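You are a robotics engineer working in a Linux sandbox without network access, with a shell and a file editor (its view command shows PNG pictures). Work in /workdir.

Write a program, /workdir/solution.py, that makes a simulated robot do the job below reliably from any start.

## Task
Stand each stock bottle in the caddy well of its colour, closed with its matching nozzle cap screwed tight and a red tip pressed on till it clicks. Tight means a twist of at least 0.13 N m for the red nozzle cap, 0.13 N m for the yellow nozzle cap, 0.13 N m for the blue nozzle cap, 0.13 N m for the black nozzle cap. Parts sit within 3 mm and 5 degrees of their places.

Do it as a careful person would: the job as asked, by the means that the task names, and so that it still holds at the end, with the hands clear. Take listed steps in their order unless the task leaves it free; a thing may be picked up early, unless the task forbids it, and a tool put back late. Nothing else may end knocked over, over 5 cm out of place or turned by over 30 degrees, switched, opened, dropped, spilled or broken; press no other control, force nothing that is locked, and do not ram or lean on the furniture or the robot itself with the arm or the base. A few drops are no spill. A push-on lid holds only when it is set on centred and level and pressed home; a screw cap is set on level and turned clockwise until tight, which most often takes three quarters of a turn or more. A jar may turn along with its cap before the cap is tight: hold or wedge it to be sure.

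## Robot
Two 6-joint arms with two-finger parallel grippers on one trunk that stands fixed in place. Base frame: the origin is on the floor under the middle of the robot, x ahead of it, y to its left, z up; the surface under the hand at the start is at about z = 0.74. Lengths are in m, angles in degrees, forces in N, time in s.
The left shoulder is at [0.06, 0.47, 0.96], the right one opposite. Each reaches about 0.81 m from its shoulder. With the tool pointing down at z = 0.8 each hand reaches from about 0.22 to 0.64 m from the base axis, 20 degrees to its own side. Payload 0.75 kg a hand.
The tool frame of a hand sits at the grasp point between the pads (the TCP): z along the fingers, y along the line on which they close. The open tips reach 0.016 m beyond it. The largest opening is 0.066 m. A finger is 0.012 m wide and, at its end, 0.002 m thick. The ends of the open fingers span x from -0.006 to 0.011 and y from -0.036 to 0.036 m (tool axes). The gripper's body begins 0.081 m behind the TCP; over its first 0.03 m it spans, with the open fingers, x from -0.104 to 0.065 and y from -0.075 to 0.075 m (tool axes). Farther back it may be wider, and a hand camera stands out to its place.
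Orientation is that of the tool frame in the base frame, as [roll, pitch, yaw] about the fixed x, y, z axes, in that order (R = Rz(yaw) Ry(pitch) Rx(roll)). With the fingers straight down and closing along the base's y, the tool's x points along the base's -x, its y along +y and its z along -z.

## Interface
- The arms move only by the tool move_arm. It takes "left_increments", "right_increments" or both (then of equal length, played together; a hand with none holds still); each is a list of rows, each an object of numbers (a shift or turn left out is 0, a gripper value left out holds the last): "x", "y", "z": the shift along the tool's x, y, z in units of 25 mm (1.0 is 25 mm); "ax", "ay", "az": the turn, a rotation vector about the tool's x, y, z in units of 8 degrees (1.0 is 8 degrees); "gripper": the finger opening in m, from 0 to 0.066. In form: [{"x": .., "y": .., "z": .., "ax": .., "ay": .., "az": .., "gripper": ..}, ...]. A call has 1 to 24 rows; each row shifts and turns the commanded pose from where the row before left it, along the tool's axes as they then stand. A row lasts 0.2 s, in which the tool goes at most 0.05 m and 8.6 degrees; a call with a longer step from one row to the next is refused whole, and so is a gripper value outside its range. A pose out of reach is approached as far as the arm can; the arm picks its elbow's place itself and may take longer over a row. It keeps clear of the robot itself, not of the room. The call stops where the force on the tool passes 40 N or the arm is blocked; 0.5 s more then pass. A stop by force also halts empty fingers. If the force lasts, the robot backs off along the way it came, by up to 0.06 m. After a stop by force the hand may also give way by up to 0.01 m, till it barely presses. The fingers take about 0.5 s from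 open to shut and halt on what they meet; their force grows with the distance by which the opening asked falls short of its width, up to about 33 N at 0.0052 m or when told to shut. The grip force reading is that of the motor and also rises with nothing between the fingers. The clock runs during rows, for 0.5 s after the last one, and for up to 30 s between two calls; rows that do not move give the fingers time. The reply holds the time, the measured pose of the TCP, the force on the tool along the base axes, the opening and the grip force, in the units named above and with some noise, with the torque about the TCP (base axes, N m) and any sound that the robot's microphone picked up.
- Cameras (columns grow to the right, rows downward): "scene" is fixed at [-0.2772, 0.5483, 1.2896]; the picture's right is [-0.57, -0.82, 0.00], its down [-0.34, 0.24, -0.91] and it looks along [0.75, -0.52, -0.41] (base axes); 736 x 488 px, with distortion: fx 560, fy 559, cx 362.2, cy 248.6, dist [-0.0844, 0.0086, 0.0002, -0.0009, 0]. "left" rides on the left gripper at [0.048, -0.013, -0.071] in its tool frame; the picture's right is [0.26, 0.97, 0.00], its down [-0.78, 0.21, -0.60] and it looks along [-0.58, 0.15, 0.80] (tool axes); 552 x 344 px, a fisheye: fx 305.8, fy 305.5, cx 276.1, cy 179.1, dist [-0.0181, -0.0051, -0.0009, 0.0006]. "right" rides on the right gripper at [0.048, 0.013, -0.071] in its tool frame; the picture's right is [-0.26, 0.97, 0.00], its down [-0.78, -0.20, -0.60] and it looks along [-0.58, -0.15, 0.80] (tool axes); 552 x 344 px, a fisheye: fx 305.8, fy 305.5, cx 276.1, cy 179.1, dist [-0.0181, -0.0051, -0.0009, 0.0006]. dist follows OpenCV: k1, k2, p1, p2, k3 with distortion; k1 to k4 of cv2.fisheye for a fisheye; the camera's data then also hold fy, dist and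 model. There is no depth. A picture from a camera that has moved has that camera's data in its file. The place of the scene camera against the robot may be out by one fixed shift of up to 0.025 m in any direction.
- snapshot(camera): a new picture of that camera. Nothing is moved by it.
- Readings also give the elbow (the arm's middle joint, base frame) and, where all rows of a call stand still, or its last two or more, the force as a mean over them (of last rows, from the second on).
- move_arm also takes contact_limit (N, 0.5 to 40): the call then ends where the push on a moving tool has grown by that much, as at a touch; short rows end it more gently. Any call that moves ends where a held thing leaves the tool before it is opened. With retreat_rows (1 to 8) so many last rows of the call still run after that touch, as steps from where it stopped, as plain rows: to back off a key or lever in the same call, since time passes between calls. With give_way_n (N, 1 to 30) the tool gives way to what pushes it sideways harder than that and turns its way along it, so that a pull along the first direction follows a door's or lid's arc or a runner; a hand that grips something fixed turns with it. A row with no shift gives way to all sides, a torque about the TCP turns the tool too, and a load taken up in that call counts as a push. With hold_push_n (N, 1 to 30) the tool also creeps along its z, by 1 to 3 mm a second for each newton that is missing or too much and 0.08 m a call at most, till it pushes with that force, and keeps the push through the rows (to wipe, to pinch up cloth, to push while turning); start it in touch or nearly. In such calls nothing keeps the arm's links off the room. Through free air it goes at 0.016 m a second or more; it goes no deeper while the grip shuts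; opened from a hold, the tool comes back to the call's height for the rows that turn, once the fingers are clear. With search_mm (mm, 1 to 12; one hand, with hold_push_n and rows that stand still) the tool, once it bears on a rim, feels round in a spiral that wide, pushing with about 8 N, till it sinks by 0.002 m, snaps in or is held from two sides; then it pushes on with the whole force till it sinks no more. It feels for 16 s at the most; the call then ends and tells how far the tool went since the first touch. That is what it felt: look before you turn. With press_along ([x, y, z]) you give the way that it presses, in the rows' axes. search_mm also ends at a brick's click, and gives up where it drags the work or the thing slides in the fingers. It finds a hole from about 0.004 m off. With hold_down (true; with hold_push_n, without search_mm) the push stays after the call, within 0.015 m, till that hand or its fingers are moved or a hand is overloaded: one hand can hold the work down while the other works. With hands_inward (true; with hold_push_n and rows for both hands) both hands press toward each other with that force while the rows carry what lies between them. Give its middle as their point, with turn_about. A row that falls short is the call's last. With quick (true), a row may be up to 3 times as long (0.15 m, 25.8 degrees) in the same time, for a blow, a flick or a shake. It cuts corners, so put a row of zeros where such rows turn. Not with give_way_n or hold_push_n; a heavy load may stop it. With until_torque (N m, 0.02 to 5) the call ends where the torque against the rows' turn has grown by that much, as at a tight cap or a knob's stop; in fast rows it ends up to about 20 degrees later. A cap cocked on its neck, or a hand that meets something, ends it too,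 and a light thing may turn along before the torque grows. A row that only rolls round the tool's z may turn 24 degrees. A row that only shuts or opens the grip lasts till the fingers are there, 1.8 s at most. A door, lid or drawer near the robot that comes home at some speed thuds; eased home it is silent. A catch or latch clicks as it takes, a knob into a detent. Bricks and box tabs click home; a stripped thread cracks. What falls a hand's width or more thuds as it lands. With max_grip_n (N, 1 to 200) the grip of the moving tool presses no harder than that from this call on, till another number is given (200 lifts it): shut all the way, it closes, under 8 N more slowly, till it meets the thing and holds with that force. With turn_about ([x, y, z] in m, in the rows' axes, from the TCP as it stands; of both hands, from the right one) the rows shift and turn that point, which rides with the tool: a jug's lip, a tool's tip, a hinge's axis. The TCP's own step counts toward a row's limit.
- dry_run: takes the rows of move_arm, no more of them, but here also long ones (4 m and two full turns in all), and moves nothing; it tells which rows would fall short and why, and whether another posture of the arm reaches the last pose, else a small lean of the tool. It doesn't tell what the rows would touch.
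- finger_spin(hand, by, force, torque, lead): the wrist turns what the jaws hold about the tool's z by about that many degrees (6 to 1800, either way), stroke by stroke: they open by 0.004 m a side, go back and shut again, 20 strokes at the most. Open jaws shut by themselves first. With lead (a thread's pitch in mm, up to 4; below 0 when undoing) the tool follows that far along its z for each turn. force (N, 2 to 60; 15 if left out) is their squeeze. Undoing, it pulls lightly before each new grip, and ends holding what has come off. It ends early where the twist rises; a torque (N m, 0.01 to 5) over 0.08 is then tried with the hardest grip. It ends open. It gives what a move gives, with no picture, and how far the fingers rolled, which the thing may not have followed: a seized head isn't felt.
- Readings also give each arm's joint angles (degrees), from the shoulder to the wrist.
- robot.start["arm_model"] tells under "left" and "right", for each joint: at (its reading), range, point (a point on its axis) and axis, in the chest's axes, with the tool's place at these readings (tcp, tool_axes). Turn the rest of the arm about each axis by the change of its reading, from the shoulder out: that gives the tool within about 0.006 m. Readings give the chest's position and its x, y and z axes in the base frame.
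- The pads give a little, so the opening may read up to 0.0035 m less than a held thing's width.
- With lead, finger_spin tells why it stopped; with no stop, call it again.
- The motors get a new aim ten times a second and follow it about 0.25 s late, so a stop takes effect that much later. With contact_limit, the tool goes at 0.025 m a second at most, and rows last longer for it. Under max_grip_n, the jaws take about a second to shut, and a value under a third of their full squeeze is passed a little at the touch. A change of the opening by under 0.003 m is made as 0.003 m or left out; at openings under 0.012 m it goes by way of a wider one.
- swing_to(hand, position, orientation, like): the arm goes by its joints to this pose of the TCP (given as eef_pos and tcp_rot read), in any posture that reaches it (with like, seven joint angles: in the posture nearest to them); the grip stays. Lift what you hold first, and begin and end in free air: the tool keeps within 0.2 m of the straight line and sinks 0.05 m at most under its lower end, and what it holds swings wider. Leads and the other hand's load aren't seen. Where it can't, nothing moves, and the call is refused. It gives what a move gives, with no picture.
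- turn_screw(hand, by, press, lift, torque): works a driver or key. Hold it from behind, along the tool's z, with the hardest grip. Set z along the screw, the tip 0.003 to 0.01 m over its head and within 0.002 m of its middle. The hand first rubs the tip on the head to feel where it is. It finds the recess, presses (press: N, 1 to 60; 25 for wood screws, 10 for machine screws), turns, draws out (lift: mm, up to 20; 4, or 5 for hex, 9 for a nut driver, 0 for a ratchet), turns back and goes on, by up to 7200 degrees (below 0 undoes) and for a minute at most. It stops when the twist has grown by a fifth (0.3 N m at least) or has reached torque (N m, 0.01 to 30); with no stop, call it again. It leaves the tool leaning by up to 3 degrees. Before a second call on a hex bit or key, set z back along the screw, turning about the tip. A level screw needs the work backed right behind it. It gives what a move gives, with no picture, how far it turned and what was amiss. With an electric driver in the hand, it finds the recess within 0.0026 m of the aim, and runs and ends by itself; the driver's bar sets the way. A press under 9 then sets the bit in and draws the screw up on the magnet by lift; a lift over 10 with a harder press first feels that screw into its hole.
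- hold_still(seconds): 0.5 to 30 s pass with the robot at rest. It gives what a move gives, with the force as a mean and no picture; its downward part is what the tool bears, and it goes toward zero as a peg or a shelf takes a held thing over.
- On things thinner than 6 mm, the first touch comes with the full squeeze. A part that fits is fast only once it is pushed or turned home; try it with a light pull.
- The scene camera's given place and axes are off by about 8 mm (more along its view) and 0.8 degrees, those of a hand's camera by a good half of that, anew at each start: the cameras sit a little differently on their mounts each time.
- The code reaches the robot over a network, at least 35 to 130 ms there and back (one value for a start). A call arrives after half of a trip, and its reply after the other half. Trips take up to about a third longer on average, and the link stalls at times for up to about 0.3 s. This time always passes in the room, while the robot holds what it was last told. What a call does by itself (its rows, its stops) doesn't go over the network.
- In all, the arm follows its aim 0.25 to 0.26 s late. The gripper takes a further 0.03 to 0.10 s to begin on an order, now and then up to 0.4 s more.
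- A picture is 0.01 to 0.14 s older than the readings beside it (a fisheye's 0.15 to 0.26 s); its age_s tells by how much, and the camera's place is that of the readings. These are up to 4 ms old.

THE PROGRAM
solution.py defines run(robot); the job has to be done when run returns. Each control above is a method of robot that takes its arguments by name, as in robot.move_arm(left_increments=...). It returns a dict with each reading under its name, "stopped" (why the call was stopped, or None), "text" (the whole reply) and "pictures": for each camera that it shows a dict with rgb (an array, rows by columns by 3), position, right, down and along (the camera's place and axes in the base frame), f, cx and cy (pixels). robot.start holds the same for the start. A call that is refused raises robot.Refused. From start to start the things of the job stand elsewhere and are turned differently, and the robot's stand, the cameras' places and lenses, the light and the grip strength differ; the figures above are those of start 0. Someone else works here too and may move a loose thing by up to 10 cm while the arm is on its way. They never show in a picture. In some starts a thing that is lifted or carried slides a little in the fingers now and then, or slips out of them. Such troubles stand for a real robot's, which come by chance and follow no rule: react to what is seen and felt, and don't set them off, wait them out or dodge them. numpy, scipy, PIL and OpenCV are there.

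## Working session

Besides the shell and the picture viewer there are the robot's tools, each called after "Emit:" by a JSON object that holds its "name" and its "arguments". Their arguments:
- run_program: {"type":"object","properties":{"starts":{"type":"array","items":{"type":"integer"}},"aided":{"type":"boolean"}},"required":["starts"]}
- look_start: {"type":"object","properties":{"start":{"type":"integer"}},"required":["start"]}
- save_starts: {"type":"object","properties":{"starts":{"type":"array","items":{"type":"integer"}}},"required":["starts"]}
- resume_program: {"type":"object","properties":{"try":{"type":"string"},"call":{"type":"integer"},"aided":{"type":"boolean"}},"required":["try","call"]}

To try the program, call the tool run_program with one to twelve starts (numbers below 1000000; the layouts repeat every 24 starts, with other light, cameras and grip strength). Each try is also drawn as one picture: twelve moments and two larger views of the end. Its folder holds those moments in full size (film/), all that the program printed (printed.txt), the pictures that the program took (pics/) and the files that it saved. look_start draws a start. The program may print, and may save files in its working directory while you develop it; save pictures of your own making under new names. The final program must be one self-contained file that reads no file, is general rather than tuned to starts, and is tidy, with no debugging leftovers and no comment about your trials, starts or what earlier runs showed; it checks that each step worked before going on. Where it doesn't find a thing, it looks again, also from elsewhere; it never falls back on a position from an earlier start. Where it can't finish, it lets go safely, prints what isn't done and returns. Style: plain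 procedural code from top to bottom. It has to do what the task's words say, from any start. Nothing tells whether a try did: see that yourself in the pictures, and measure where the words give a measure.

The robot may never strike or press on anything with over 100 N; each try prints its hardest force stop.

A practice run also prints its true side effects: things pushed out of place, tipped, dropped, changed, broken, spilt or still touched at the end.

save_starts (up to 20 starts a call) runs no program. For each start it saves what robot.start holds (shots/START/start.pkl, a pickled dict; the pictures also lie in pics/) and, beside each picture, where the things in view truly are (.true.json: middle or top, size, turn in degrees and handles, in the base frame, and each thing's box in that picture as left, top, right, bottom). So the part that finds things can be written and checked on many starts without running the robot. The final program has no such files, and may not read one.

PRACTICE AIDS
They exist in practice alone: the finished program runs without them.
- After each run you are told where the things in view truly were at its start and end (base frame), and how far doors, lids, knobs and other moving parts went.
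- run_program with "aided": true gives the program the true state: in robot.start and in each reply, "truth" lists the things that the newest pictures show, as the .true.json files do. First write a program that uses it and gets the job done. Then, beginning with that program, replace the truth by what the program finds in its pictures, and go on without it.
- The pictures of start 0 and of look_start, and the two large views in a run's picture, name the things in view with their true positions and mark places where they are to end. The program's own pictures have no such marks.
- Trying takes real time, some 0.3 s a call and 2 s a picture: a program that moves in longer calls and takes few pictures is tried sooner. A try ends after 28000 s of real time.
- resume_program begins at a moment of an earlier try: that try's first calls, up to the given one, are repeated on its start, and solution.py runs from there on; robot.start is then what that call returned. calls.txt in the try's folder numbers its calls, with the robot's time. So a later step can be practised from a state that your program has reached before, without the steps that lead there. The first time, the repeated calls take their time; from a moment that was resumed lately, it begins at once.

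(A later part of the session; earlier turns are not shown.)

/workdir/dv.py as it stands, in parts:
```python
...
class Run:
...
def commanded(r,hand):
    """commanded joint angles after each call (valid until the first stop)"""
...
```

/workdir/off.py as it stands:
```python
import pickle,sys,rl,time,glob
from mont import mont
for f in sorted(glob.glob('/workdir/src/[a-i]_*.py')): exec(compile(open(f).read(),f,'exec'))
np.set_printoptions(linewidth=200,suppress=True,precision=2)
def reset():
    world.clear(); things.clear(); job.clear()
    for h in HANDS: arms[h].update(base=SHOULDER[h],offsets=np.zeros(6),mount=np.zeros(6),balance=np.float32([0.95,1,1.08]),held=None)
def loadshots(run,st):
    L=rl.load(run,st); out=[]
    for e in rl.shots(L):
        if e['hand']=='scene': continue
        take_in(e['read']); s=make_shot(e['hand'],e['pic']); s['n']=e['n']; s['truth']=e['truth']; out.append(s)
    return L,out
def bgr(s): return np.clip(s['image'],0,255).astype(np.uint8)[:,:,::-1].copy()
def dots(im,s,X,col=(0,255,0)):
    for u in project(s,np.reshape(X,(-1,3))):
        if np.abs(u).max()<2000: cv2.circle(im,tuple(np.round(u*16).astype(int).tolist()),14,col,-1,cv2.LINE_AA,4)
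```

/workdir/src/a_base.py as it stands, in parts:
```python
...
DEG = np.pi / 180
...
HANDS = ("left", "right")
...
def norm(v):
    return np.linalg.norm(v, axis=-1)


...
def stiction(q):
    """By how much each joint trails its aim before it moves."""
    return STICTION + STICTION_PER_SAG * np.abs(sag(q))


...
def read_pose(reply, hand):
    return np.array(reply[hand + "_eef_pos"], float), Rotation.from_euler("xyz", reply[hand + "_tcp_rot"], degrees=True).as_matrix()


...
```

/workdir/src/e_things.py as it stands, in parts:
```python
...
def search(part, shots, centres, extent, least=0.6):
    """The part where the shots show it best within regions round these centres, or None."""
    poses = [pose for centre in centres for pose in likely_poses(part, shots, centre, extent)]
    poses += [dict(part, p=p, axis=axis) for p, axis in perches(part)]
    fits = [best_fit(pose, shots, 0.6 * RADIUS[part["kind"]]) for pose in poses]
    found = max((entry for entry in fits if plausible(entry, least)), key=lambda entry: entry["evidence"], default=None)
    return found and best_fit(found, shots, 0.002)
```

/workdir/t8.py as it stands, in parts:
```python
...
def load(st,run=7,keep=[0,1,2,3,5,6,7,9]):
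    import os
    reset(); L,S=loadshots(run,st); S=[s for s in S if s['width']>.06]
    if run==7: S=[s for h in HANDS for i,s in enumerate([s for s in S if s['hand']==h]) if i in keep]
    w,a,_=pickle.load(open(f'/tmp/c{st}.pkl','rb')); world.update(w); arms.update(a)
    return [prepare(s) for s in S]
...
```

```bash
cd /workdir; cat runs/017_start108/trace.txt | cut -c1-170 | head -150
```

```text
0 0  survey
57 114  work
57 114 . take_stock
57 114 .  stock missing []
57 114 . close_bottle yellow bottle1
57 114 .. bring_to_station yellow bottle1
57 114 ... grasp yellow bottle1
62 150 ....  fit yellow bottle [62] d [ 2.4 -1.5  0. ] 0.1 m0.85 a0.63 c0.28
67 156 ....  UNSETTLED [ 0.1  1.6 -1.4] F[ 4.4 -2.6 -2.6] o66.0  
68 157 ....  shut left [130. -20.   6.  65.] cost 0.3 e [ 2.4  0.2 -1.2] F[ 3.9 -2.8  0.3] o50.3   32.3
69 160 ... set_down left
73 167 ....  grip yellow bottle [73] (array([-0. , -0.9, -2.1]), np.float64(0.8))
75 169 ....  near e [ 0.1 -0.1 -0.8] 0.5 F[ 0.7 -0.2 -0.6] o50.3  
76 171 ....  bear (0.5, 1.5, 1.5) e [-0.4  0.1  0.2] 0.4 F[-2.2  2.1  2.2] o50.3  
76 171 .... let_go left
78 174 .. set_cap_on yellow bottle1 yellow cap5
78 174 ... grasp yellow cap5
83 184 ....  fit yellow cap [83] d [-0. -1.  1.] 1.7 m0.92 a0.85 c0.93
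91 194 ....  shut right [ 8.  0. 10. 54.] cost 2.5 e [ 0.1 -0.7  1.1] F[2.7 0.5 0.1] o37.7   31.6
92 196 ... aim right yellow bottle1
95 203 ....  grip yellow cap [95] (array([ 0.4,  0. , -0.5]), np.float64(0.5))
95 203 .... side_shots right
100 213 ....  fit yellow bottle [95, 99] d [-0.  0.  0.] 0.0 m0.94 a0.52 c0.19
100 213 ....  line_up held [0.6 0.6 1.1] base [-1.8  0.7  1.2] side [-2.6  1.6  1. ] True [114, 114, 114, 114, 114, 114, 114]
105 219 ...  near e [-0.1 -0.6 -1. ] 0.1 F[ 1.6  1.3 -2.4] o37.7  
106 222 ...  bear (2, 5, 5) e [0.9 0.5 1.6] 0.2 F[ 0.6  1.2 13. ] o37.7  
107 223 ...  bear (2, 0) e [1.4 1.2 1.7] 0.6 F[ 3.   4.8 -3.1] o37.7  
107 223 ... let_go right
109 226 .. grasp yellow bottle1
114 238 ...  fit yellow bottle [114] d [-1.1  1.4 -0. ] 0.3 m0.89 a0.84 c0.74
118 244 ...  shut left [ 90. -85.   4.  65.] cost 0.4 e [-0.2  1.1 -1.3] F[ 0.2 -1.9  0.9] o48.6   31.7
118 244 .. screw_tight yellow cap5
123 253 ...  fit yellow cap [123] d [-2.1  4.8  0.1] 0.0 m0.90 a0.85 c0.92
128 258 ...  UNSETTLED [1.  1.6 2.2] F[2.4 4.8 0.4] o53.7  
130 261 ...  bear (2.5, 5) e [1.1 0.6 1.6] 0.5 F[ 0.8 -1.5  9.5] o37.4  
131 264 ...  spin 110 turned 110 T 0.12 e [ 0.6 -2.   1.2] F[-1.7 -4.9 11.4] o37.4  
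132 268 ...  spin 110 turned 220 T 0.11 e [-2.1  0.3  1.3] F[ 0.4  0.4 12.6] o37.4  
133 271 ...  spin 96 turned 315 T 0.08 e [-0.5  1.6  1. ] F[ 3.1  2.9 11.8] o37.4  
134 272 ...  bear (0, 0) e [-0.4 -0.1  0.1] 0.3 F[-0.4 -1.  -5.1] o37.4  
143 290 ...  bear (2.5, 5) e [ 1.1 -0.3  0.5] 0.4 F[ 3.1  2.6 11.8] o37.1  
144 294 ...  spin 110 turned 424 T 0.15 e [ 0.5 -1.6  0.3] F[ 1.7 -1.  10.7] o37.1  
145 295 ...  spin 110 turned 453 T -0.32 e [-1.5  0.1  0.6] F[-0.1  0.   1.6] o37.4 stopped in row 5 (right ha
146 296 ...  spin 6 turned 456 T 0.79 e [-1.7  0.5  0.6] F[-5.  -8.1  4.2] o37.1  
149 299 ...  twist 0.71
150 300 ...  bear (0, 0) e [-0.5 -0.4  0.1] 0.3 F[-1.8 -0.5 -0.1] o37.4  
150 300 ... let_go right
152 303 .. let_go left
154 306 . press_tip_on yellow bottle1
154 306 .. grasp red tip9
159 320 ...  fit red tip [159] d [-0.  -1.3  0. ] 0.8 m0.93 a0.85 c0.93
162 324 ...  UNSETTLED [-1.2 -2.3 -1. ] F[ 0.2  1.5 -2.3] o22.4  
167 329 ...  shut right [ 11. -85.  12.  22.] cost 3.2 e [ 0.2 -2.2 -1. ] F[-2.6 -2.5  1.1] o11.2   32.1
168 331 .. aim right yellow bottle1
172 340 ...  grip red tip [172] (array([ 0.5,  0.2, -0.1]), np.float64(1.7))
172 340 ... side_shots right
177 350 ...  fit yellow cap [172, 176] d [0. 0. 0.] 0.0 m0.87 a0.81 c0.79
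177 350 ...  line_up held [0.8 0.1 1.9] base [-4.6  3.3  0.2] side [-1.  -1.7 -1.2] True [175, 173, 173, 171, 175, 174, 161]
182 356 ..  near e [-0.5 -0.7 -0.1] 0.1 F[-0.5  0.9 -3.2] o11.2  
183 358 ..  bear () e [1.1 0.3 4.4] 0.4 F[-3.  -1.9  2.3] o11.2  
184 359 ..  bear (3, 6, 6) e [1.1 0.3 2.3] 0.3 F[ 0.  -0.7 10.9] o11.2  snap
185 360 ..  bear (4, 0, 0) e [1.8 0.3 3.6] 0.5 F[-1.2  0.7 -3.2] o11.2  
185 360 .. let_go right
187 364 . stand_in_well yellow bottle1
187 364 .. grasp yellow bottle1
191 371 ...  fit yellow bottle [191] d [1.  1.1 0. ] 0.1 m0.93 a0.61 c0.16
198 380 ...  shut right [130. -20.   6.  65.] cost 0.4 e [-0.   0.3 -1.1] F[ 2.3  3.  -0.1] o49.6   31.9
199 382 .. aim right yellow bottle1
202 388 ...  grip yellow bottle [202] (array([ 0. , -0.5, -1.9]), np.float64(0.6))
202 388 ... side_shots right
207 398 ...  caddy [202, 206] [ 1.5 -1.3  0.2] 0.92
207 398 ...  caddy [206] [-0.  0.  0.] 0.96
207 398 ...  grip yellow bottle [202, 206] (array([-0.2,  0.3,  0.1]), np.float64(0.7))
212 403 ..  UNSETTLED [-0.5  1.7  1.7] F[-3.3 -1.1 -2.7] o49.6  
212 403 ..  near e [-0.5  1.7  1.7] 0.6 F[-3.3 -1.1 -2.7] o49.6  
213 405 ..  bear () e [-0.7 -0.8 28.8] 0.5 F[ 8.5  6.9 -1.1] o49.6  
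214 408 ..  bear (2, 4, 4) e [-1.1 -0.5  0.3] 0.3 F[-3.4 -1.9  6.6] o49.6  
215 409 ..  bear (0, 0) e [-1.1 -0.1  0.6] 0.2 F[-1.2 -0.8 -5.4] o49.6  
215 409 .. let_go right
219 413 ..  fit yellow bottle [219] d [-0.7 -0.3 -0.2] 0.9 m0.92 a0.67 c0.21
219 413 . free_hands
221 419 . survey
277 532 .  caddy [225, 229, 232, 235, 238, 241, 244, 247, 253, 257, 260, 263, 266, 269, 272, 275] [-1.5  1.2 -0.2] 0.98
277 532 .  fit yellow bottle [260, 232, 247, 275, 266, 272, 263, 253] d [ 0.  -0.8  0.1] 0.1 m0.94 a0.72 c0.45
277 532 .  fit red tip [260, 275, 266, 263, 257, 253, 269, 225] d [ 0.3 -0.8  0. ] 0.1 m0.96 a0.89 c0.83
277 532 . take_stock
277 532 .  stock missing []
277 532 . close_bottle black bottle3
277 532 .. bring_to_station black bottle3
277 532 ... grasp black bottle3
281 546 ....  fit black bottle [281] d [ 1.1 -2.1  0.1] 0.1 m0.87 a0.77 c0.40
286 552 ....  shut left [130. -20.   6.  65.] cost 0.3 e [ 1.  -2.5 -0.3] F[-3.7  4.3  1.2] o50.0   32.0
287 555 ... set_down left
290 559 ....  grip black bottle [290] (array([-1.2,  0.3, -0.7]), np.float64(0.6))
295 564 ....  near e [1.9 0.3 0.2] 0.2 F[ 3.6 -7.  -3.1] o50.0  
296 566 ....  bear (0.5, 1.5, 1.5) e [-2.3 -1.4 -0.2] 0.3 F[-0.8  0.8  3.3] o50.0  
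296 566 .... let_go left
298 569 .. set_cap_on black bottle3 black cap7
298 569 ... grasp black cap7
303 580 ....  fit black cap [303] d [ 0.3 -1.4  0. ] 0.0 m0.85 a0.71 c0.24
308 586 ....  UNSETTLED [3.  0.4 2.3] F[ 3.9  0.6 -2.6] o53.7  
309 587 ....  shut right [ 8.  0. 10. 54.] cost 1.5 e [ 3.2 -0.6  2.1] F[5.2 1.4 0.1] o37.4   32.2
310 589 ... aim right black bottle3
314 597 ....  grip black cap [314] (array([-0.1,  0.1, -1.7]), np.float64(0.3))
314 597 .... side_shots right
319 608 ....  fit black bottle [314, 318] d [ 0. -0.  0.] 0.0 m0.95 a0.68 c0.21
319 608 ....  line_up held [ 0.2 -1.1 -0.2] base [-4.2  0.2  0.6] side [-2.4  0.4  0.5] True [168, 165, 167, 165, 166, 166, 165]
324 614 ...  UNSETTLED [0.2 1.3 2.3] F[-0.6 -1.1  0.5] o37.4  
324 614 ...  near e [0.2 1.3 2.3] 0.6 F[-0.6 -1.1  0.5] o37.4  
325 617 ...  bear (2, 5, 5) e [-0.1 -1.3  0.5] 0.3 F[-2.5 -2.9  9.4] o37.4  
326 618 ...  bear (2, 0) e [ 0.5 -1.8  0.6] 0.4 F[-1.3 -1.2 -3.5] o37.4  
326 618 ... let_go right
328 621 .. grasp black bottle3
333 632 ...  fit black bottle [333] d [-0.3 -0.   0. ] 0.3 m0.89 a0.81 c0.59
336 637 ...  shut left [ 90. -85.   4.  65.] cost 0.5 e [ 0.5 -1.1 -1.1] F[-2.4  3.9  2.5] o49.0   31.9
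336 637 .. screw_tight black cap7
341 647 ...  fit black cap [341] d [-1.2  0.   0.1] 0.0 m0.82 a0.77 c0.34
348 654 ...  bear (2.5, 5) e [ 0.3 -0.4 -0.1] 0.2 F[-2.4 -3.9  8.1] o37.1  
349 658 ...  spin 110 turned 110 T 0.12 e [ 1.1 -0.9 -0.1] F[-1.5 -1.9 10. ] o37.1  
350 662 ...  spin 110 turned 220 T 0.09 e [ 0.6 -0.5 -0.1] F[-0.6 -0.9 10.4] o37.1  
351 665 ...  spin 96 turned 315 T 0.09 e [ 0.9 -0.2 -0.1] F[-2.4 -2.9  7.9] o37.1  
352 666 ...  bear (0, 0) e [0.  0.  0.5] 0.2 F[-3.8 -5.4 -0.9] o37.1  
362 685 ...  bear (2.5, 5) e [ 0.9 -1.2  0.2] 0.2 F[ 0.2 -0.6  8.9] o37.1  
363 688 ...  spin 110 turned 425 T 0.08 e [ 0.4 -1.8  0.1] F[ 2.3  0.6 14.7] o37.1  
364 690 ...  spin 110 turned 466 T -0.32 e [ 0.2 -0.8  0.2] F[0.7 1.5 1.6] o37.1 stopped in row 6 (right hand)
365 691 ...  spin 6 turned 470 T 0.8 e [-0.2 -0.8  0.2] F[-2.5 -6.1  4.3] o37.1  
368 694 ...  twist 0.71
369 695 ...  bear (0, 0) e [-0.2 -0.2  0.1] 0.4 F[ 1.1  1.7 -0.2] o37.1  
369 695 ... let_go right
371 698 .. let_go left
373 702 . press_tip_on black bottle3
373 702 .. grasp red tip11
378 716 ...  fit red tip [378] d [ 0.6 -1.   0. ] 1.4 m0.93 a0.86 c0.93
386 724 ...  shut right [ 11. -75.  12.  22.] cost 2.7 e [0.9 0.  0.4] F[-0.4 -0.7  0.3] o11.6   32.1
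387 726 .. aim right black bottle3
391 734 ...  grip red tip [391] (array([-1.4, -0.2, -1. ]), np.float64(4.9))
391 734 ... side_shots right
396 744 ...  fit black cap [391, 395] d [ 0.  0. -0.] 0.0 m0.84 a0.79 c0.49
396 744 ...  line_up held [ 0.6 -0.3  1.4] base [-1.   1.4  0.6] side [-0.   0.5  0. ] True [149, 151, 148, 149, 133, 135, 150]
398 748 ..  near e [-0.1 -0.   0.7] 0.2 F[1.1 0.5 2.1] o11.6  
399 750 ..  bear () e [ 0.4 -0.1  3.8] 0.1 F[0.3 0.8 2.3] o11.6  
400 751 ..  bear (3, 6, 6) e [ 1.  -0.7  1.6] 0.8 F[ 0.   0.3 10.9] o11.6  
401 752 ..  bear (8, 11, 11) e [ 0.3 -0.8  1.1] 1.4 F[-1.1  0.3 17.7] o11.6  snap
402 754 ..  bear (4, 0, 0) e [-0.5 -0.1  2.4] 0.9 F[-1.4 -0.8 -3.3] o11.6  
402 754 .. let_go right
404 757 . stand_in_well black bottle3
404 757 .. grasp black bottle3
408 765 ...  fit black bottle [408] d [ 1.2 -0.6  0. ] 0.0 m0.59 a0.46 c0.19
413 772 ...  shut right [130. -20.   6.  65.] cost 0.3 e [ 0.8 -0.7 -1. ] F[0.9 1.2 0.6] o49.6   32.1
414 774 .. aim right black bottle3
417 779 ...  grip black bottle [417] (array([ 7.1,  0.3, -1.2]), np.float64(0.9))
```

```bash
cd /workdir; cat > t27.py <<'E'
from dv import *
for a in sys.argv[1:]:
    run,st=map(int,a.split(':')); r=Run(run,st); ns=sorted(r.by); tot={}; last_t=0
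    for a,b in zip(ns,ns[1:]):
        e=r.by[b]; d=e[4]-r.by[a][4]; t=e[3].get('t',last_t); k=e[1]
        x=tot.setdefault(k,[0,0,0]); x[0]+=1; x[1]+=d; x[2]+=t-last_t; last_t=t
    print(st,{k:np.round(v).tolist() for k,v in tot.items()}, round(r.by[ns[-1]][4]-r.by[0][4]), time.ctime(r.by[0][4]))
E
./py t27.py 17:108 17:116 17:97 17:101 16:96; cat t26.py t22.py
```

```text
108 {'move_arm': [736.0, 2829.0, 1791.0], 'hold_still': [169.0, 252.0, 181.0], 'snapshot': [157.0, 265.0, 0.0]} 3346 Thu Dec 24 16:51:18 2026
116 {'move_arm': [707.0, 2886.0, 1758.0], 'hold_still': [170.0, 267.0, 183.0], 'snapshot': [158.0, 283.0, 0.0]} 3437 Thu Dec 24 16:51:18 2026
97 {'move_arm': [563.0, 2390.0, 1350.0], 'hold_still': [127.0, 195.0, 132.0], 'snapshot': [121.0, 209.0, 0.0]} 2794 Thu Dec 24 16:51:18 2026
101 {'move_arm': [749.0, 3061.0, 2014.0], 'hold_still': [197.0, 289.0, 217.0], 'snapshot': [185.0, 313.0, 0.0]} 3663 Thu Dec 24 16:51:18 2026
96 {'move_arm': [589.0, 2319.0, 1366.0], 'hold_still': [145.0, 253.0, 155.0], 'snapshot': [109.0, 193.0, 0.0]} 2764 Thu Dec 24 15:28:33 2026
from dv import *
D=[]
for run,st in ((17,97),(17,108),(17,101),(17,116),(16,96),(16,98),(16,111)):
    r=Run(run,st)
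    for hi,h in enumerate(HANDS):
        C=commanded(r,h); ns=sorted(C); stopped=False
        for a,b in zip(ns,ns[1:]):
            e=r.by[b]; rows=e[2][h+'_increments']
            if 'gripper' in rows[0] or e[3]['stopped'] or r.by[a][3]['stopped']: continue
            S=[s for s in r.states if s[0]<b][-1]; A=pickle.loads(S[2]['state'])[2][h]
            before=read_joints(r.reading(b-1),h); q=C[b][1]
            nxt=r.by.get(b+1); later=read_joints(nxt[3],h) if nxt and nxt[1]=='hold_still' else q*np.nan
            D.append(dict(run=run,st=st,h=hi,n=b,rows=len(rows),aim0=C[a][0],aim=C[b][0],q0=before,q=q,later=later,sag=sag(q+A['offsets']),F=np.array(e[3][h+'_contact_force']),fn=S[2]['fn'],w=e[3][h+'_opening'],seq=b-a))
pickle.dump(D,open('/tmp/fr.pkl','wb')); print(len(D))
from dv import *
from scipy.optimize import least_squares
def data(r,hand):
    T=(np.zeros(3),np.eye(3)); out=[]; prev=read_joints(r.by[0][3],hand); prevT=T
    for n in sorted(r.by):
        e=r.by[n]; rows=e[2].get(hand+'_increments')
        if not rows: continue
        if e[3]['stopped']: break
        Ts=[T]
        for w in rows:
            T=T[0]+T[1]@np.array([w.get(k,0) for k in 'xyz'])*.025, T[1]@turn(np.array([w.get(k,0) for k in('ax','ay','az')])*8*DEG); Ts.append(T)
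        rd=read_joints(e[3],hand)
        out.append(dict(n=n,T=T,Ts=Ts,q=rd,dq=rd-prev,w=e[3][hand+'_opening'],rows=len(rows),F=e[3][hand+'_contact_force'])); prev=rd
    return out
def cmd(x,p0,R0,T,q,hand):
    R=R0@turn(x[3:]); return inverse(SHOULDER[hand],p0+x[:3]+R@T[0],R@T[1],q)
if __name__=='__main__':
    A=[]
    for st in (96,98,111):
      r=Run(16,st)
      for hand in HANDS:
        D=data(r,hand); p0,R0=read_pose(r.by[0][3],hand)
        touch=set()
        D=[d for d in D if (d['w']>.052 or d['w']>.014 and d['w']<.03) and d['rows']>1]
        def res(x): return np.nan_to_num(np.concatenate([(cmd(x,p0,R0,d['T'],d['q'],hand)+sag(d['q'])-d['q'])/(STICTION+.2*DEG) for d in D[:60]]))
        x=least_squares(res,np.zeros(6),loss='soft_l1').x; print(st,hand,len(D),x[:3]*1000,x[3:]/DEG)
        for d in D:
            c=[cmd(x,p0,R0,T,d['q'],hand) for T in d['Ts'][-4:]]
            A.append(np.array([c[-1]-d['q'],sag(d['q']),d['dq'],c[-1]-c[0],d['q'],0*d['q']+d['n']*DEG]).T/DEG)
    pickle.dump(np.array(A),open('/tmp/lag.pkl','wb'))
```

```bash
cd /workdir; ls -la /tmp/fr.pkl; cat > t28.py <<'E'
from dv import *
np.set_printoptions(linewidth=200,suppress=True,precision=2)
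# consecutive free moves: lag = aim+sag-q ; look at change of lag between consecutive small moves with reversal
D=pickle.load(open('/tmp/fr.pkl','rb'))
import collections
G=collections.defaultdict(list)
for d in D: G[(d['run'],d['st'],d['h'])].append(d)
for k,L in G.items():
    out=[]
    for j in range(6):
        v=[]
        for a,b in zip(L,L[1:]):
            if b['n']-a['n']>1 or b['fn'] not in('grasp','aim','set_down','side_shots','stand_in_well','press_tip_on','set_cap_on'): continue
            if np.abs(b['q']-b['q0']).max()>4*DEG or np.abs(b['F']).max()>8 or np.abs(a['F']).max()>8: continue
            da,db=(a['q']-a['q0'])[j],(b['q']-b['q0'])[j]
            if da*db<0 and min(abs(da),abs(db))>0.1*DEG:
                dead=((b['aim']-b['aim0'])[j]+(b['sag']-a['sag'])[j]-db)*np.sign(db)
                v.append(dead/2/stiction(b['q'])[j])
        v=np.array(v); v=v[np.isfinite(v)]
        out.append('%2d %.2f+-%.2f'%(len(v),np.median(v),1.48*np.median(np.abs(v-np.median(v)))) if len(v) else '-')
    print(k,' | '.join(out))
E
./py t28.py
```

```text
-rw-r--r-- 1 agent agent 1956737 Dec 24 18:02 /tmp/fr.pkl
(17, 97, 0) - |  2 1.08+-0.14 |  9 0.44+-0.42 | 14 -0.51+-0.90 | 20 -0.28+-0.87 |  2 0.56+-0.13
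(17, 97, 1)  1 0.76+-0.00 |  1 0.99+-0.00 |  6 0.72+-0.04 |  7 -0.83+-2.01 |  9 -0.69+-0.56 |  6 0.21+-0.42
(17, 108, 0) - | - |  8 0.61+-1.66 | 12 -1.96+-2.70 | 20 -1.23+-2.62 | 10 -0.51+-0.71
(17, 108, 1) - |  8 0.82+-0.26 |  9 0.78+-0.18 | 19 -0.70+-1.28 | 23 -0.33+-1.18 |  9 -0.21+-0.39
(17, 101, 0) - |  5 0.80+-0.18 | 14 0.50+-0.23 | 22 -0.76+-1.16 | 18 -0.72+-1.40 |  7 0.07+-0.62
(17, 101, 1) - |  4 1.00+-0.27 |  8 0.15+-0.58 | 11 -0.51+-1.45 | 16 -0.44+-0.74 |  9 0.26+-0.74
(17, 116, 0)  1 -1.16+-0.00 |  3 1.74+-1.21 | 14 0.47+-0.51 | 25 -0.56+-1.89 | 32 -0.18+-1.06 | 14 0.16+-0.75
(17, 116, 1)  5 0.47+-0.10 |  7 0.79+-0.05 | 15 0.57+-0.37 | 15 -0.53+-1.69 | 15 -0.06+-1.37 |  3 0.40+-0.69
(16, 96, 0) - |  1 0.04+-0.00 |  9 0.58+-0.16 | 12 -0.30+-0.99 | 21 -0.54+-0.56 | 10 -0.20+-0.71
(16, 96, 1) - |  1 0.67+-0.00 |  4 0.69+-0.05 | 10 -0.92+-1.66 | 15 -0.40+-1.40 |  5 -0.18+-1.05
(16, 98, 0) - | - |  7 0.62+-0.21 | 14 -0.68+-0.62 | 18 -0.93+-1.27 | 10 0.02+-0.25
(16, 98, 1) - |  1 0.96+-0.00 | 17 0.62+-0.15 | 10 -0.58+-0.93 | 14 -0.08+-0.37 | 10 0.13+-0.42
(16, 111, 0)  1 0.53+-0.00 |  1 -0.07+-0.00 |  4 0.55+-0.08 |  9 0.04+-1.10 | 17 -0.21+-0.53 |  5 0.58+-0.03
(16, 111, 1) - |  1 0.92+-0.00 | 15 0.57+-0.21 |  9 -0.22+-0.73 | 27 -0.47+-0.90 |  6 0.12+-0.81
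```

```bash
cd /workdir; cat > t29.py <<'E'
from dv import *
import re
np.set_printoptions(linewidth=220,suppress=True,precision=2)
run,st=int(sys.argv[1]),int(sys.argv[2]); r=Run(run,st); C={h:commanded(r,h) for h in HANDS}; k=0
for l in open('runs/%03d_start%d/trace.txt'%(run,st)):
    if 'UNSETTLED' in l:
        n=int(l.split()[0]); e=np.array(re.search(r'\[(.*?)\]',l).group(1).split(),float)/1000
        if norm(e)<.0027: continue
        h='left' if 'left_increments' in r.by[n][2] else 'right'
        goal=read_pose(r.by[n][3],h)[0]-e; print(l.strip()[:60],h,'stic',stiction(C[h][n][1])/DEG)
        for m in range(n-3,n+1):
            if m in C[h] and m-1 in C[h]: print('   ',m,len(r.by[m][2][h+'_increments']),'e',(read_pose(r.by[m][3],h)[0]-goal)*1000,'daim',(C[h][m][0]-C[h][m-1][0])/DEG,'dq',(C[h][m][1]-C[h][m-1][1])/DEG)
        k+=1
        if k>=int(sys.argv[3]): break
E
./py t29.py 17 108 5;  ./py t29.py 17 116 4
```

```text
128 258 ...  UNSETTLED [1.  1.6 2.2] F[2.4 4.8 0.4] o53.7 right stic [0.26 0.84 0.5  0.09 0.11 0.28]
    125 2 e [-0.4 -0.3 -2.9] daim [-0.   -1.4   1.95  0.   -1.31 -0.01] dq [ 0.06 -0.01  2.39 -0.   -1.63 -0.04]
    126 2 e [-0.5 -0.8 -0.4] daim [-0.01 -0.24 -0.91  0.    0.37  0.  ] dq [ 0.01 -0.17 -0.18 -0.09  0.39  0.04]
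    127 2 e [-0.5  1.   2.2] daim [-0.41  1.41 -0.19  0.13 -0.02  0.  ] dq [ 0.01  0.19 -0.83  0.27  0.54 -0.18]
    128 2 e [1.  1.6 2.2] daim [-0.1  -1.23  0.93 -0.15 -0.55 -0.  ] dq [-0.06 -0.08  0.13 -0.1  -0.54 -0.07]
162 324 ...  UNSETTLED [-1.2 -2.3 -1. ] F[ 0.2  1.5 -2.3] o2 right stic [0.26 0.87 0.47 0.07 0.1  0.28]
    161 2 e [-2.4 -3.4 -8.6] daim [-0.08 -1.62  0.56  0.09 -0.52  0.01] dq [-0.17 -0.24  1.29  0.07 -1.11  0.17]
    162 2 e [-1.2 -2.3 -1. ] daim [ 0.46 -0.73 -0.95 -0.    0.6  -0.66] dq [-0.02 -0.82 -0.02  0.08  0.33 -0.12]
308 586 ....  UNSETTLED [3.  0.4 2.3] F[ 3.9  0.6 -2.6] o53. right stic [0.26 0.8  0.45 0.09 0.1  0.28]
    305 7 e [-2.6 -0.4 -1.3] daim [ 0.47  2.88  0.32 -0.03 -3.02  0.02] dq [ 0.02  3.01  0.21  0.1  -2.27 -0.14]
    306 2 e [ 0.  -0.3 -1.2] daim [ 0.03 -1.42 -0.71 -0.04 -0.51  0.54] dq [-0.    0.02 -0.08 -0.08 -0.6   0.03]
    307 2 e [ 0.8 -0.2  0.7] daim [ 0.01 -0.31  0.    0.    0.19  0.  ] dq [-0.   -0.09 -0.26 -0.01  0.35  0.02]
    308 2 e [3.  0.4 2.3] daim [-0.   -0.06  0.69  0.   -0.25  0.01] dq [-0.   -0.27  0.14  0.12 -0.65  0.01]
524 982 ....  UNSETTLED [ 0.8 -3.1 -1. ] F[-0.1 -0.2 -1.7] o right stic [0.26 0.81 0.46 0.08 0.1  0.28]
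    523 2 e [ 0.4 -1.5 -1. ] daim [-0.41 -1.4   0.23  0.13 -0.16  0.02] dq [-0.68  0.02  0.34  0.48 -0.37 -0.14]
    524 2 e [ 0.8 -3.1 -1. ] daim [ 0.49 -0.2  -0.81 -0.33  0.22 -0.  ] dq [ 0.02 -0.   -0.02 -0.59  0.02  0.12]
544 1016 ...  UNSETTLED [1.4 0.4 2.6] F[ 1.   1.4 -2.4] o37. right stic [0.26 0.84 0.51 0.09 0.1  0.28]
    541 2 e [-0.2  0.3  1.6] daim [ 0.1   1.79  0.77 -0.12 -0.95 -0.01] dq [ 0.12  0.39  0.43 -0.19 -0.83  0.08]
    542 2 e [-0.9 -0.5 -1.3] daim [-0.45  0.09  0.13 -0.01 -0.01  0.  ] dq [ 0.02  0.17  0.25 -0.01 -0.03  0.01]
    543 2 e [-0.6 -0.3 -1.3] daim [-0.09 -1.43 -0.92 -0.04  0.02  0.01] dq [-0.01 -0.    0.    0.   -0.1  -0.02]
    544 2 e [1.4 0.4 2.6] daim [-0.09 -0.22 -0.25 -0.01 -0.    0.  ] dq [-0.14 -0.29 -0.24  0.02 -0.16 -0.25]
135 268 ...  UNSETTLED [1.8 0.8 2.6] F[ 3.1  3.2 -0.7] o53.4 right stic [0.26 0.78 0.5  0.08 0.1  0.28]
    132 2 e [-0.3  0.3 -3.1] daim [ 0.52  0.35  0.98  0.25 -1.4   0.45] dq [ 0.28  0.41  1.21  0.14 -1.77  0.15]
    133 2 e [-0.7 -0.3 -2.4] daim [-0.46 -1.35 -0.9  -0.01  0.39  0.01] dq [-0.02 -0.04 -0.07  0.07  0.31  0.04]
    134 2 e [1.6 0.  2.1] daim [-0.11 -0.31 -0.17 -0.    0.    0.  ] dq [-0.19 -0.18 -0.57 -0.03  0.34  0.19]
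    135 2 e [1.8 0.8 2.6] daim [ 0.45  0.    0.9   0.01 -0.28 -0.01] dq [ 0.04 -0.15  0.17 -0.04 -0.42  0.07]
621 1155 ...  UNSETTLED [-2.7 -2.7 -1.7] F[ 0.6  3.6 -1.3] o right stic [0.26 0.83 0.46 0.16 0.1  0.28]
    618 2 e [1.2 1.6 1.8] daim [-0.88  2.47 -0.07 -0.31 -1.19  0.01] dq [-0.52  0.77 -0.1  -0.2  -1.37  0.  ]
    619 2 e [1.2 1.3 1.5] daim [ 0.47  0.21 -0.02  0.03  0.42 -0.02] dq [ 0.06  0.2  -0.29 -0.08  0.46 -0.03]
    620 2 e [1.2 1.4 1.4] daim [ 0.09  0.    0.81  0.02 -0.   -0.01] dq [ 0.1   0.04  0.02 -0.32  0.01  0.05]
    621 2 e [-2.7 -2.7 -1.7] daim [-0.01 -1.41  0.32  0.36  0.01  0.01] dq [ 0.05 -0.1   0.71  0.81  0.14  0.05]
800 1482 ...  UNSETTLED [-2.7 -0.9  1.4] F[ 1.1 -3.1 -4. ] o left stic [0.26 0.76 0.39 0.09 0.16 0.28]
    797 9 e [ 1.5  0.4 -0.6] daim [-2.83  2.44 -8.78 -1.48  6.11 -2.34] dq [-0.99  3.46 -8.83 -0.51  5.54 -0.79]
    798 2 e [ 0.  -0.1 -1.8] daim [-0.4  -1.34  1.79 -0.38 -0.92  0.36] dq [-0.16  0.03  0.02 -0.02  0.23 -0.34]
    799 2 e [-0.8 -0.9 -0.5] daim [-0.06 -0.28  0.41 -0.13 -0.52  0.01] dq [-0.29 -0.03  0.02 -0.72 -0.27  0.04]
    800 2 e [-2.7 -0.9  1.4] daim [ 0.37 -0.39  0.32  0.36 -0.04  0.09] dq [ 0.   -0.28  0.27  0.56 -0.21 -0.02]
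953 1776 ...  UNSETTLED [-0.5 -0.8 -4.2] F[ 1.5  4.4 -1.2] o right stic [0.26 0.82 0.49 0.14 0.11 0.28]
    952 2 e [ 0.1 -1.2 -4. ] daim [-0.    0.42 -0.94  0.35  0.21  0.01] dq [-0.06  0.77 -0.71  0.41  0.44  0.02]
    953 2 e [-0.5 -0.8 -4.2] daim [ 0.46 -1.41  0.73  0.01 -0.19 -0.01] dq [ 0.13 -0.05  0.16 -0.14 -0.18 -0.01]
```

```bash
cd /workdir; cat > t30.py <<'E'
from dv import *
np.set_printoptions(linewidth=220,suppress=True,precision=2)
D=pickle.load(open('/tmp/fr.pkl','rb'))
import collections
G=collections.defaultdict(list)
for d in D: G[(d['run'],d['st'],d['h'])].append(d)
X=[];Y=[];W=[]
for k,L in G.items():
    for a,b in zip(L,L[1:]):
        if b['n']-a['n']>1 or b['rows']!=2 or a['rows']!=2 or np.abs(b['F']).max()>7 or np.abs(a['F']).max()>7: continue
        if np.abs(b['aim']-b['aim0']).max()>3*DEG or np.abs(a['aim']-a['aim0']).max()>3*DEG: continue
        da,db=(a['aim']-a['aim0'])/DEG,(b['aim']-b['aim0'])/DEG
        qa,qb=(a['q']-a['q0'])/DEG,(b['q']-b['q0'])/DEG
        X.append(np.r_[db,da,qb,qa])
X=np.array(X); X=X[np.isfinite(X).all(1)]; print(len(X))
for j in (3,4,5):
    y=X[:,12+j]; 
    for nm,cols in (('own',[j]),('aim',range(6)),('aim+prev',range(12)),('aim+prev+q',[c for c in range(24) if c!=12+j])):
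        A=X[:,list(cols)]; c=np.linalg.lstsq(A,y,rcond=None)[0]; print(j,nm,'sd %.2f'%np.std(y-A@c),c)
E
./py t30.py
```

```text
559
3 own sd 0.34 [0.62]
3 aim sd 0.32 [-0.13 -0.06  0.05  0.95 -0.04  0.32]
3 aim+prev sd 0.31 [-0.13 -0.07  0.05  0.99 -0.04  0.34 -0.08 -0.01  0.    0.25  0.03  0.15]
3 aim+prev+q sd 0.19 [-0.04 -0.    0.05  0.76 -0.    0.55 -0.1  -0.    0.02  0.56  0.08  0.43  0.18 -0.04 -0.1  -0.07 -0.93 -0.05 -0.03  0.   -0.38 -0.06 -0.2 ]
4 own sd 0.28 [0.9]
4 aim sd 0.27 [-0.08 -0.05 -0.04  0.04  0.86  0.08]
4 aim+prev sd 0.26 [-0.1  -0.07 -0.05  0.04  0.86  0.09 -0.01  0.03  0.02  0.03  0.14  0.08]
4 aim+prev+q sd 0.19 [-0.09 -0.02  0.19  0.12  0.75  0.05 -0.02  0.01  0.15  0.05  0.45  0.01  0.21 -0.11 -0.68 -0.07 -0.03 -0.08  0.12  0.07  0.   -0.26 -0.  ]
5 own sd 0.26 [0.35]
5 aim sd 0.25 [ 0.11  0.06 -0.03  0.08  0.01  0.45]
5 aim+prev sd 0.24 [ 0.11  0.06 -0.03  0.06  0.01  0.44 -0.    0.   -0.01  0.02 -0.01  0.11]
5 aim+prev+q sd 0.15 [-0.    0.01 -0.    0.51  0.03  0.49 -0.05  0.   -0.02  0.35 -0.02  0.4   0.16  0.04  0.02 -0.58 -0.02 -0.02 -0.04 -0.01 -0.2   0.02 -0.27]
```

```bash
cd /workdir; cat > t28.py <<'E'
from dv import *
np.set_printoptions(linewidth=200,suppress=True,precision=2)
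D=pickle.load(open('/tmp/fr.pkl','rb'))
import collections
G=collections.defaultdict(list)
for d in D: G[(d['run'],d['st'],d['h'])].append(d)
ALL=[[] for j in range(6)]
for k,L in G.items():
    out=[]
    for j in range(3):
        v=[]
        for i,a in enumerate(L):
            da=(a['q']-a['q0'])[j]
            if abs(da)<.2*DEG or np.abs(a['F']).max()>8 or a['rows']>12: continue
            n=a['n']
            for b in L[i+1:i+5]:
                if b['n']!=n+1 or np.abs(b['F']).max()>8 or b['rows']>3: break
                n=b['n']; db=(b['q']-a['q'])[j]
                if abs(db)>.2*DEG:
                    if da*db<0:
                        dead=((b['aim']-a['aim'])[j]+(b['sag']-a['sag'])[j]-db)*np.sign(db)
                        if np.isfinite(dead): v.append(dead/2/stiction(b['q'])[j]); ALL[j].append((dead/2/DEG,abs(b['sag'][j])/DEG,np.sign(db),abs(db)/DEG))
                    break
        v=np.array(v)
        out.append('%2d %.2f+-%.2f'%(len(v),np.median(v),1.48*np.median(np.abs(v-np.median(v)))) if len(v) else '-')
    print(k,' | '.join(out))
for j in range(3):
    A=np.array(ALL[j]); print(j,len(A),np.percentile(A[:,0],[10,25,50,75,90]),np.percentile(A[:,1],[10,50,90]),np.polyfit(A[:,1],A[:,0],1) if j else '',[np.median(A[A[:,2]==s,0]) for s in(1,-1)])
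E
./py t28.py
```

```text
(17, 97, 0)  5 0.74+-0.35 | 32 1.04+-0.16 | 21 0.76+-0.20
(17, 97, 1)  4 0.79+-0.24 |  3 0.85+-0.17 | 10 0.61+-0.37
(17, 108, 0)  1 0.86+-0.00 | 11 1.96+-0.80 | 18 0.29+-3.46
(17, 108, 1)  3 0.91+-0.01 | 25 0.95+-0.18 | 24 0.79+-0.32
(17, 101, 0)  3 0.77+-0.23 | 11 0.85+-0.11 | 16 0.67+-0.31
(17, 101, 1)  5 0.55+-0.33 | 15 0.93+-0.07 | 16 0.55+-0.25
(17, 116, 0)  2 0.86+-0.18 |  8 0.98+-0.13 | 17 0.64+-1.29
(17, 116, 1) 12 0.55+-0.15 | 16 0.85+-0.10 | 26 0.52+-0.27
(16, 96, 0)  2 0.70+-0.20 |  2 0.80+-0.13 |  9 0.59+-0.22
(16, 96, 1) - |  5 0.89+-0.03 | 13 0.57+-0.26
(16, 98, 0)  2 0.80+-0.04 |  1 0.65+-0.00 | 19 0.63+-0.25
(16, 98, 1)  1 0.75+-0.00 |  5 0.93+-0.05 | 19 0.58+-0.16
(16, 111, 0) - |  3 1.01+-0.03 | 14 0.79+-0.33
(16, 111, 1)  1 0.71+-0.00 |  8 0.81+-0.21 | 17 0.67+-0.17
0 41 [0.11 0.14 0.18 0.22 0.25] [0. 0. 0.]  [np.float64(0.16564453248425173), np.float64(0.18577592640809865)]
1 145 [0.48 0.6  0.7  0.8  0.97] [0.89 1.14 1.31] [ 0.74 -0.08] [np.float64(0.7387461041172408), np.float64(0.6563253601665288)]
2 239 [0.1  0.21 0.28 0.39 0.5 ] [0.36 0.54 0.59] [-0.85  0.67] [np.float64(0.32562991317206036), np.float64(0.26236893230169644)]
```

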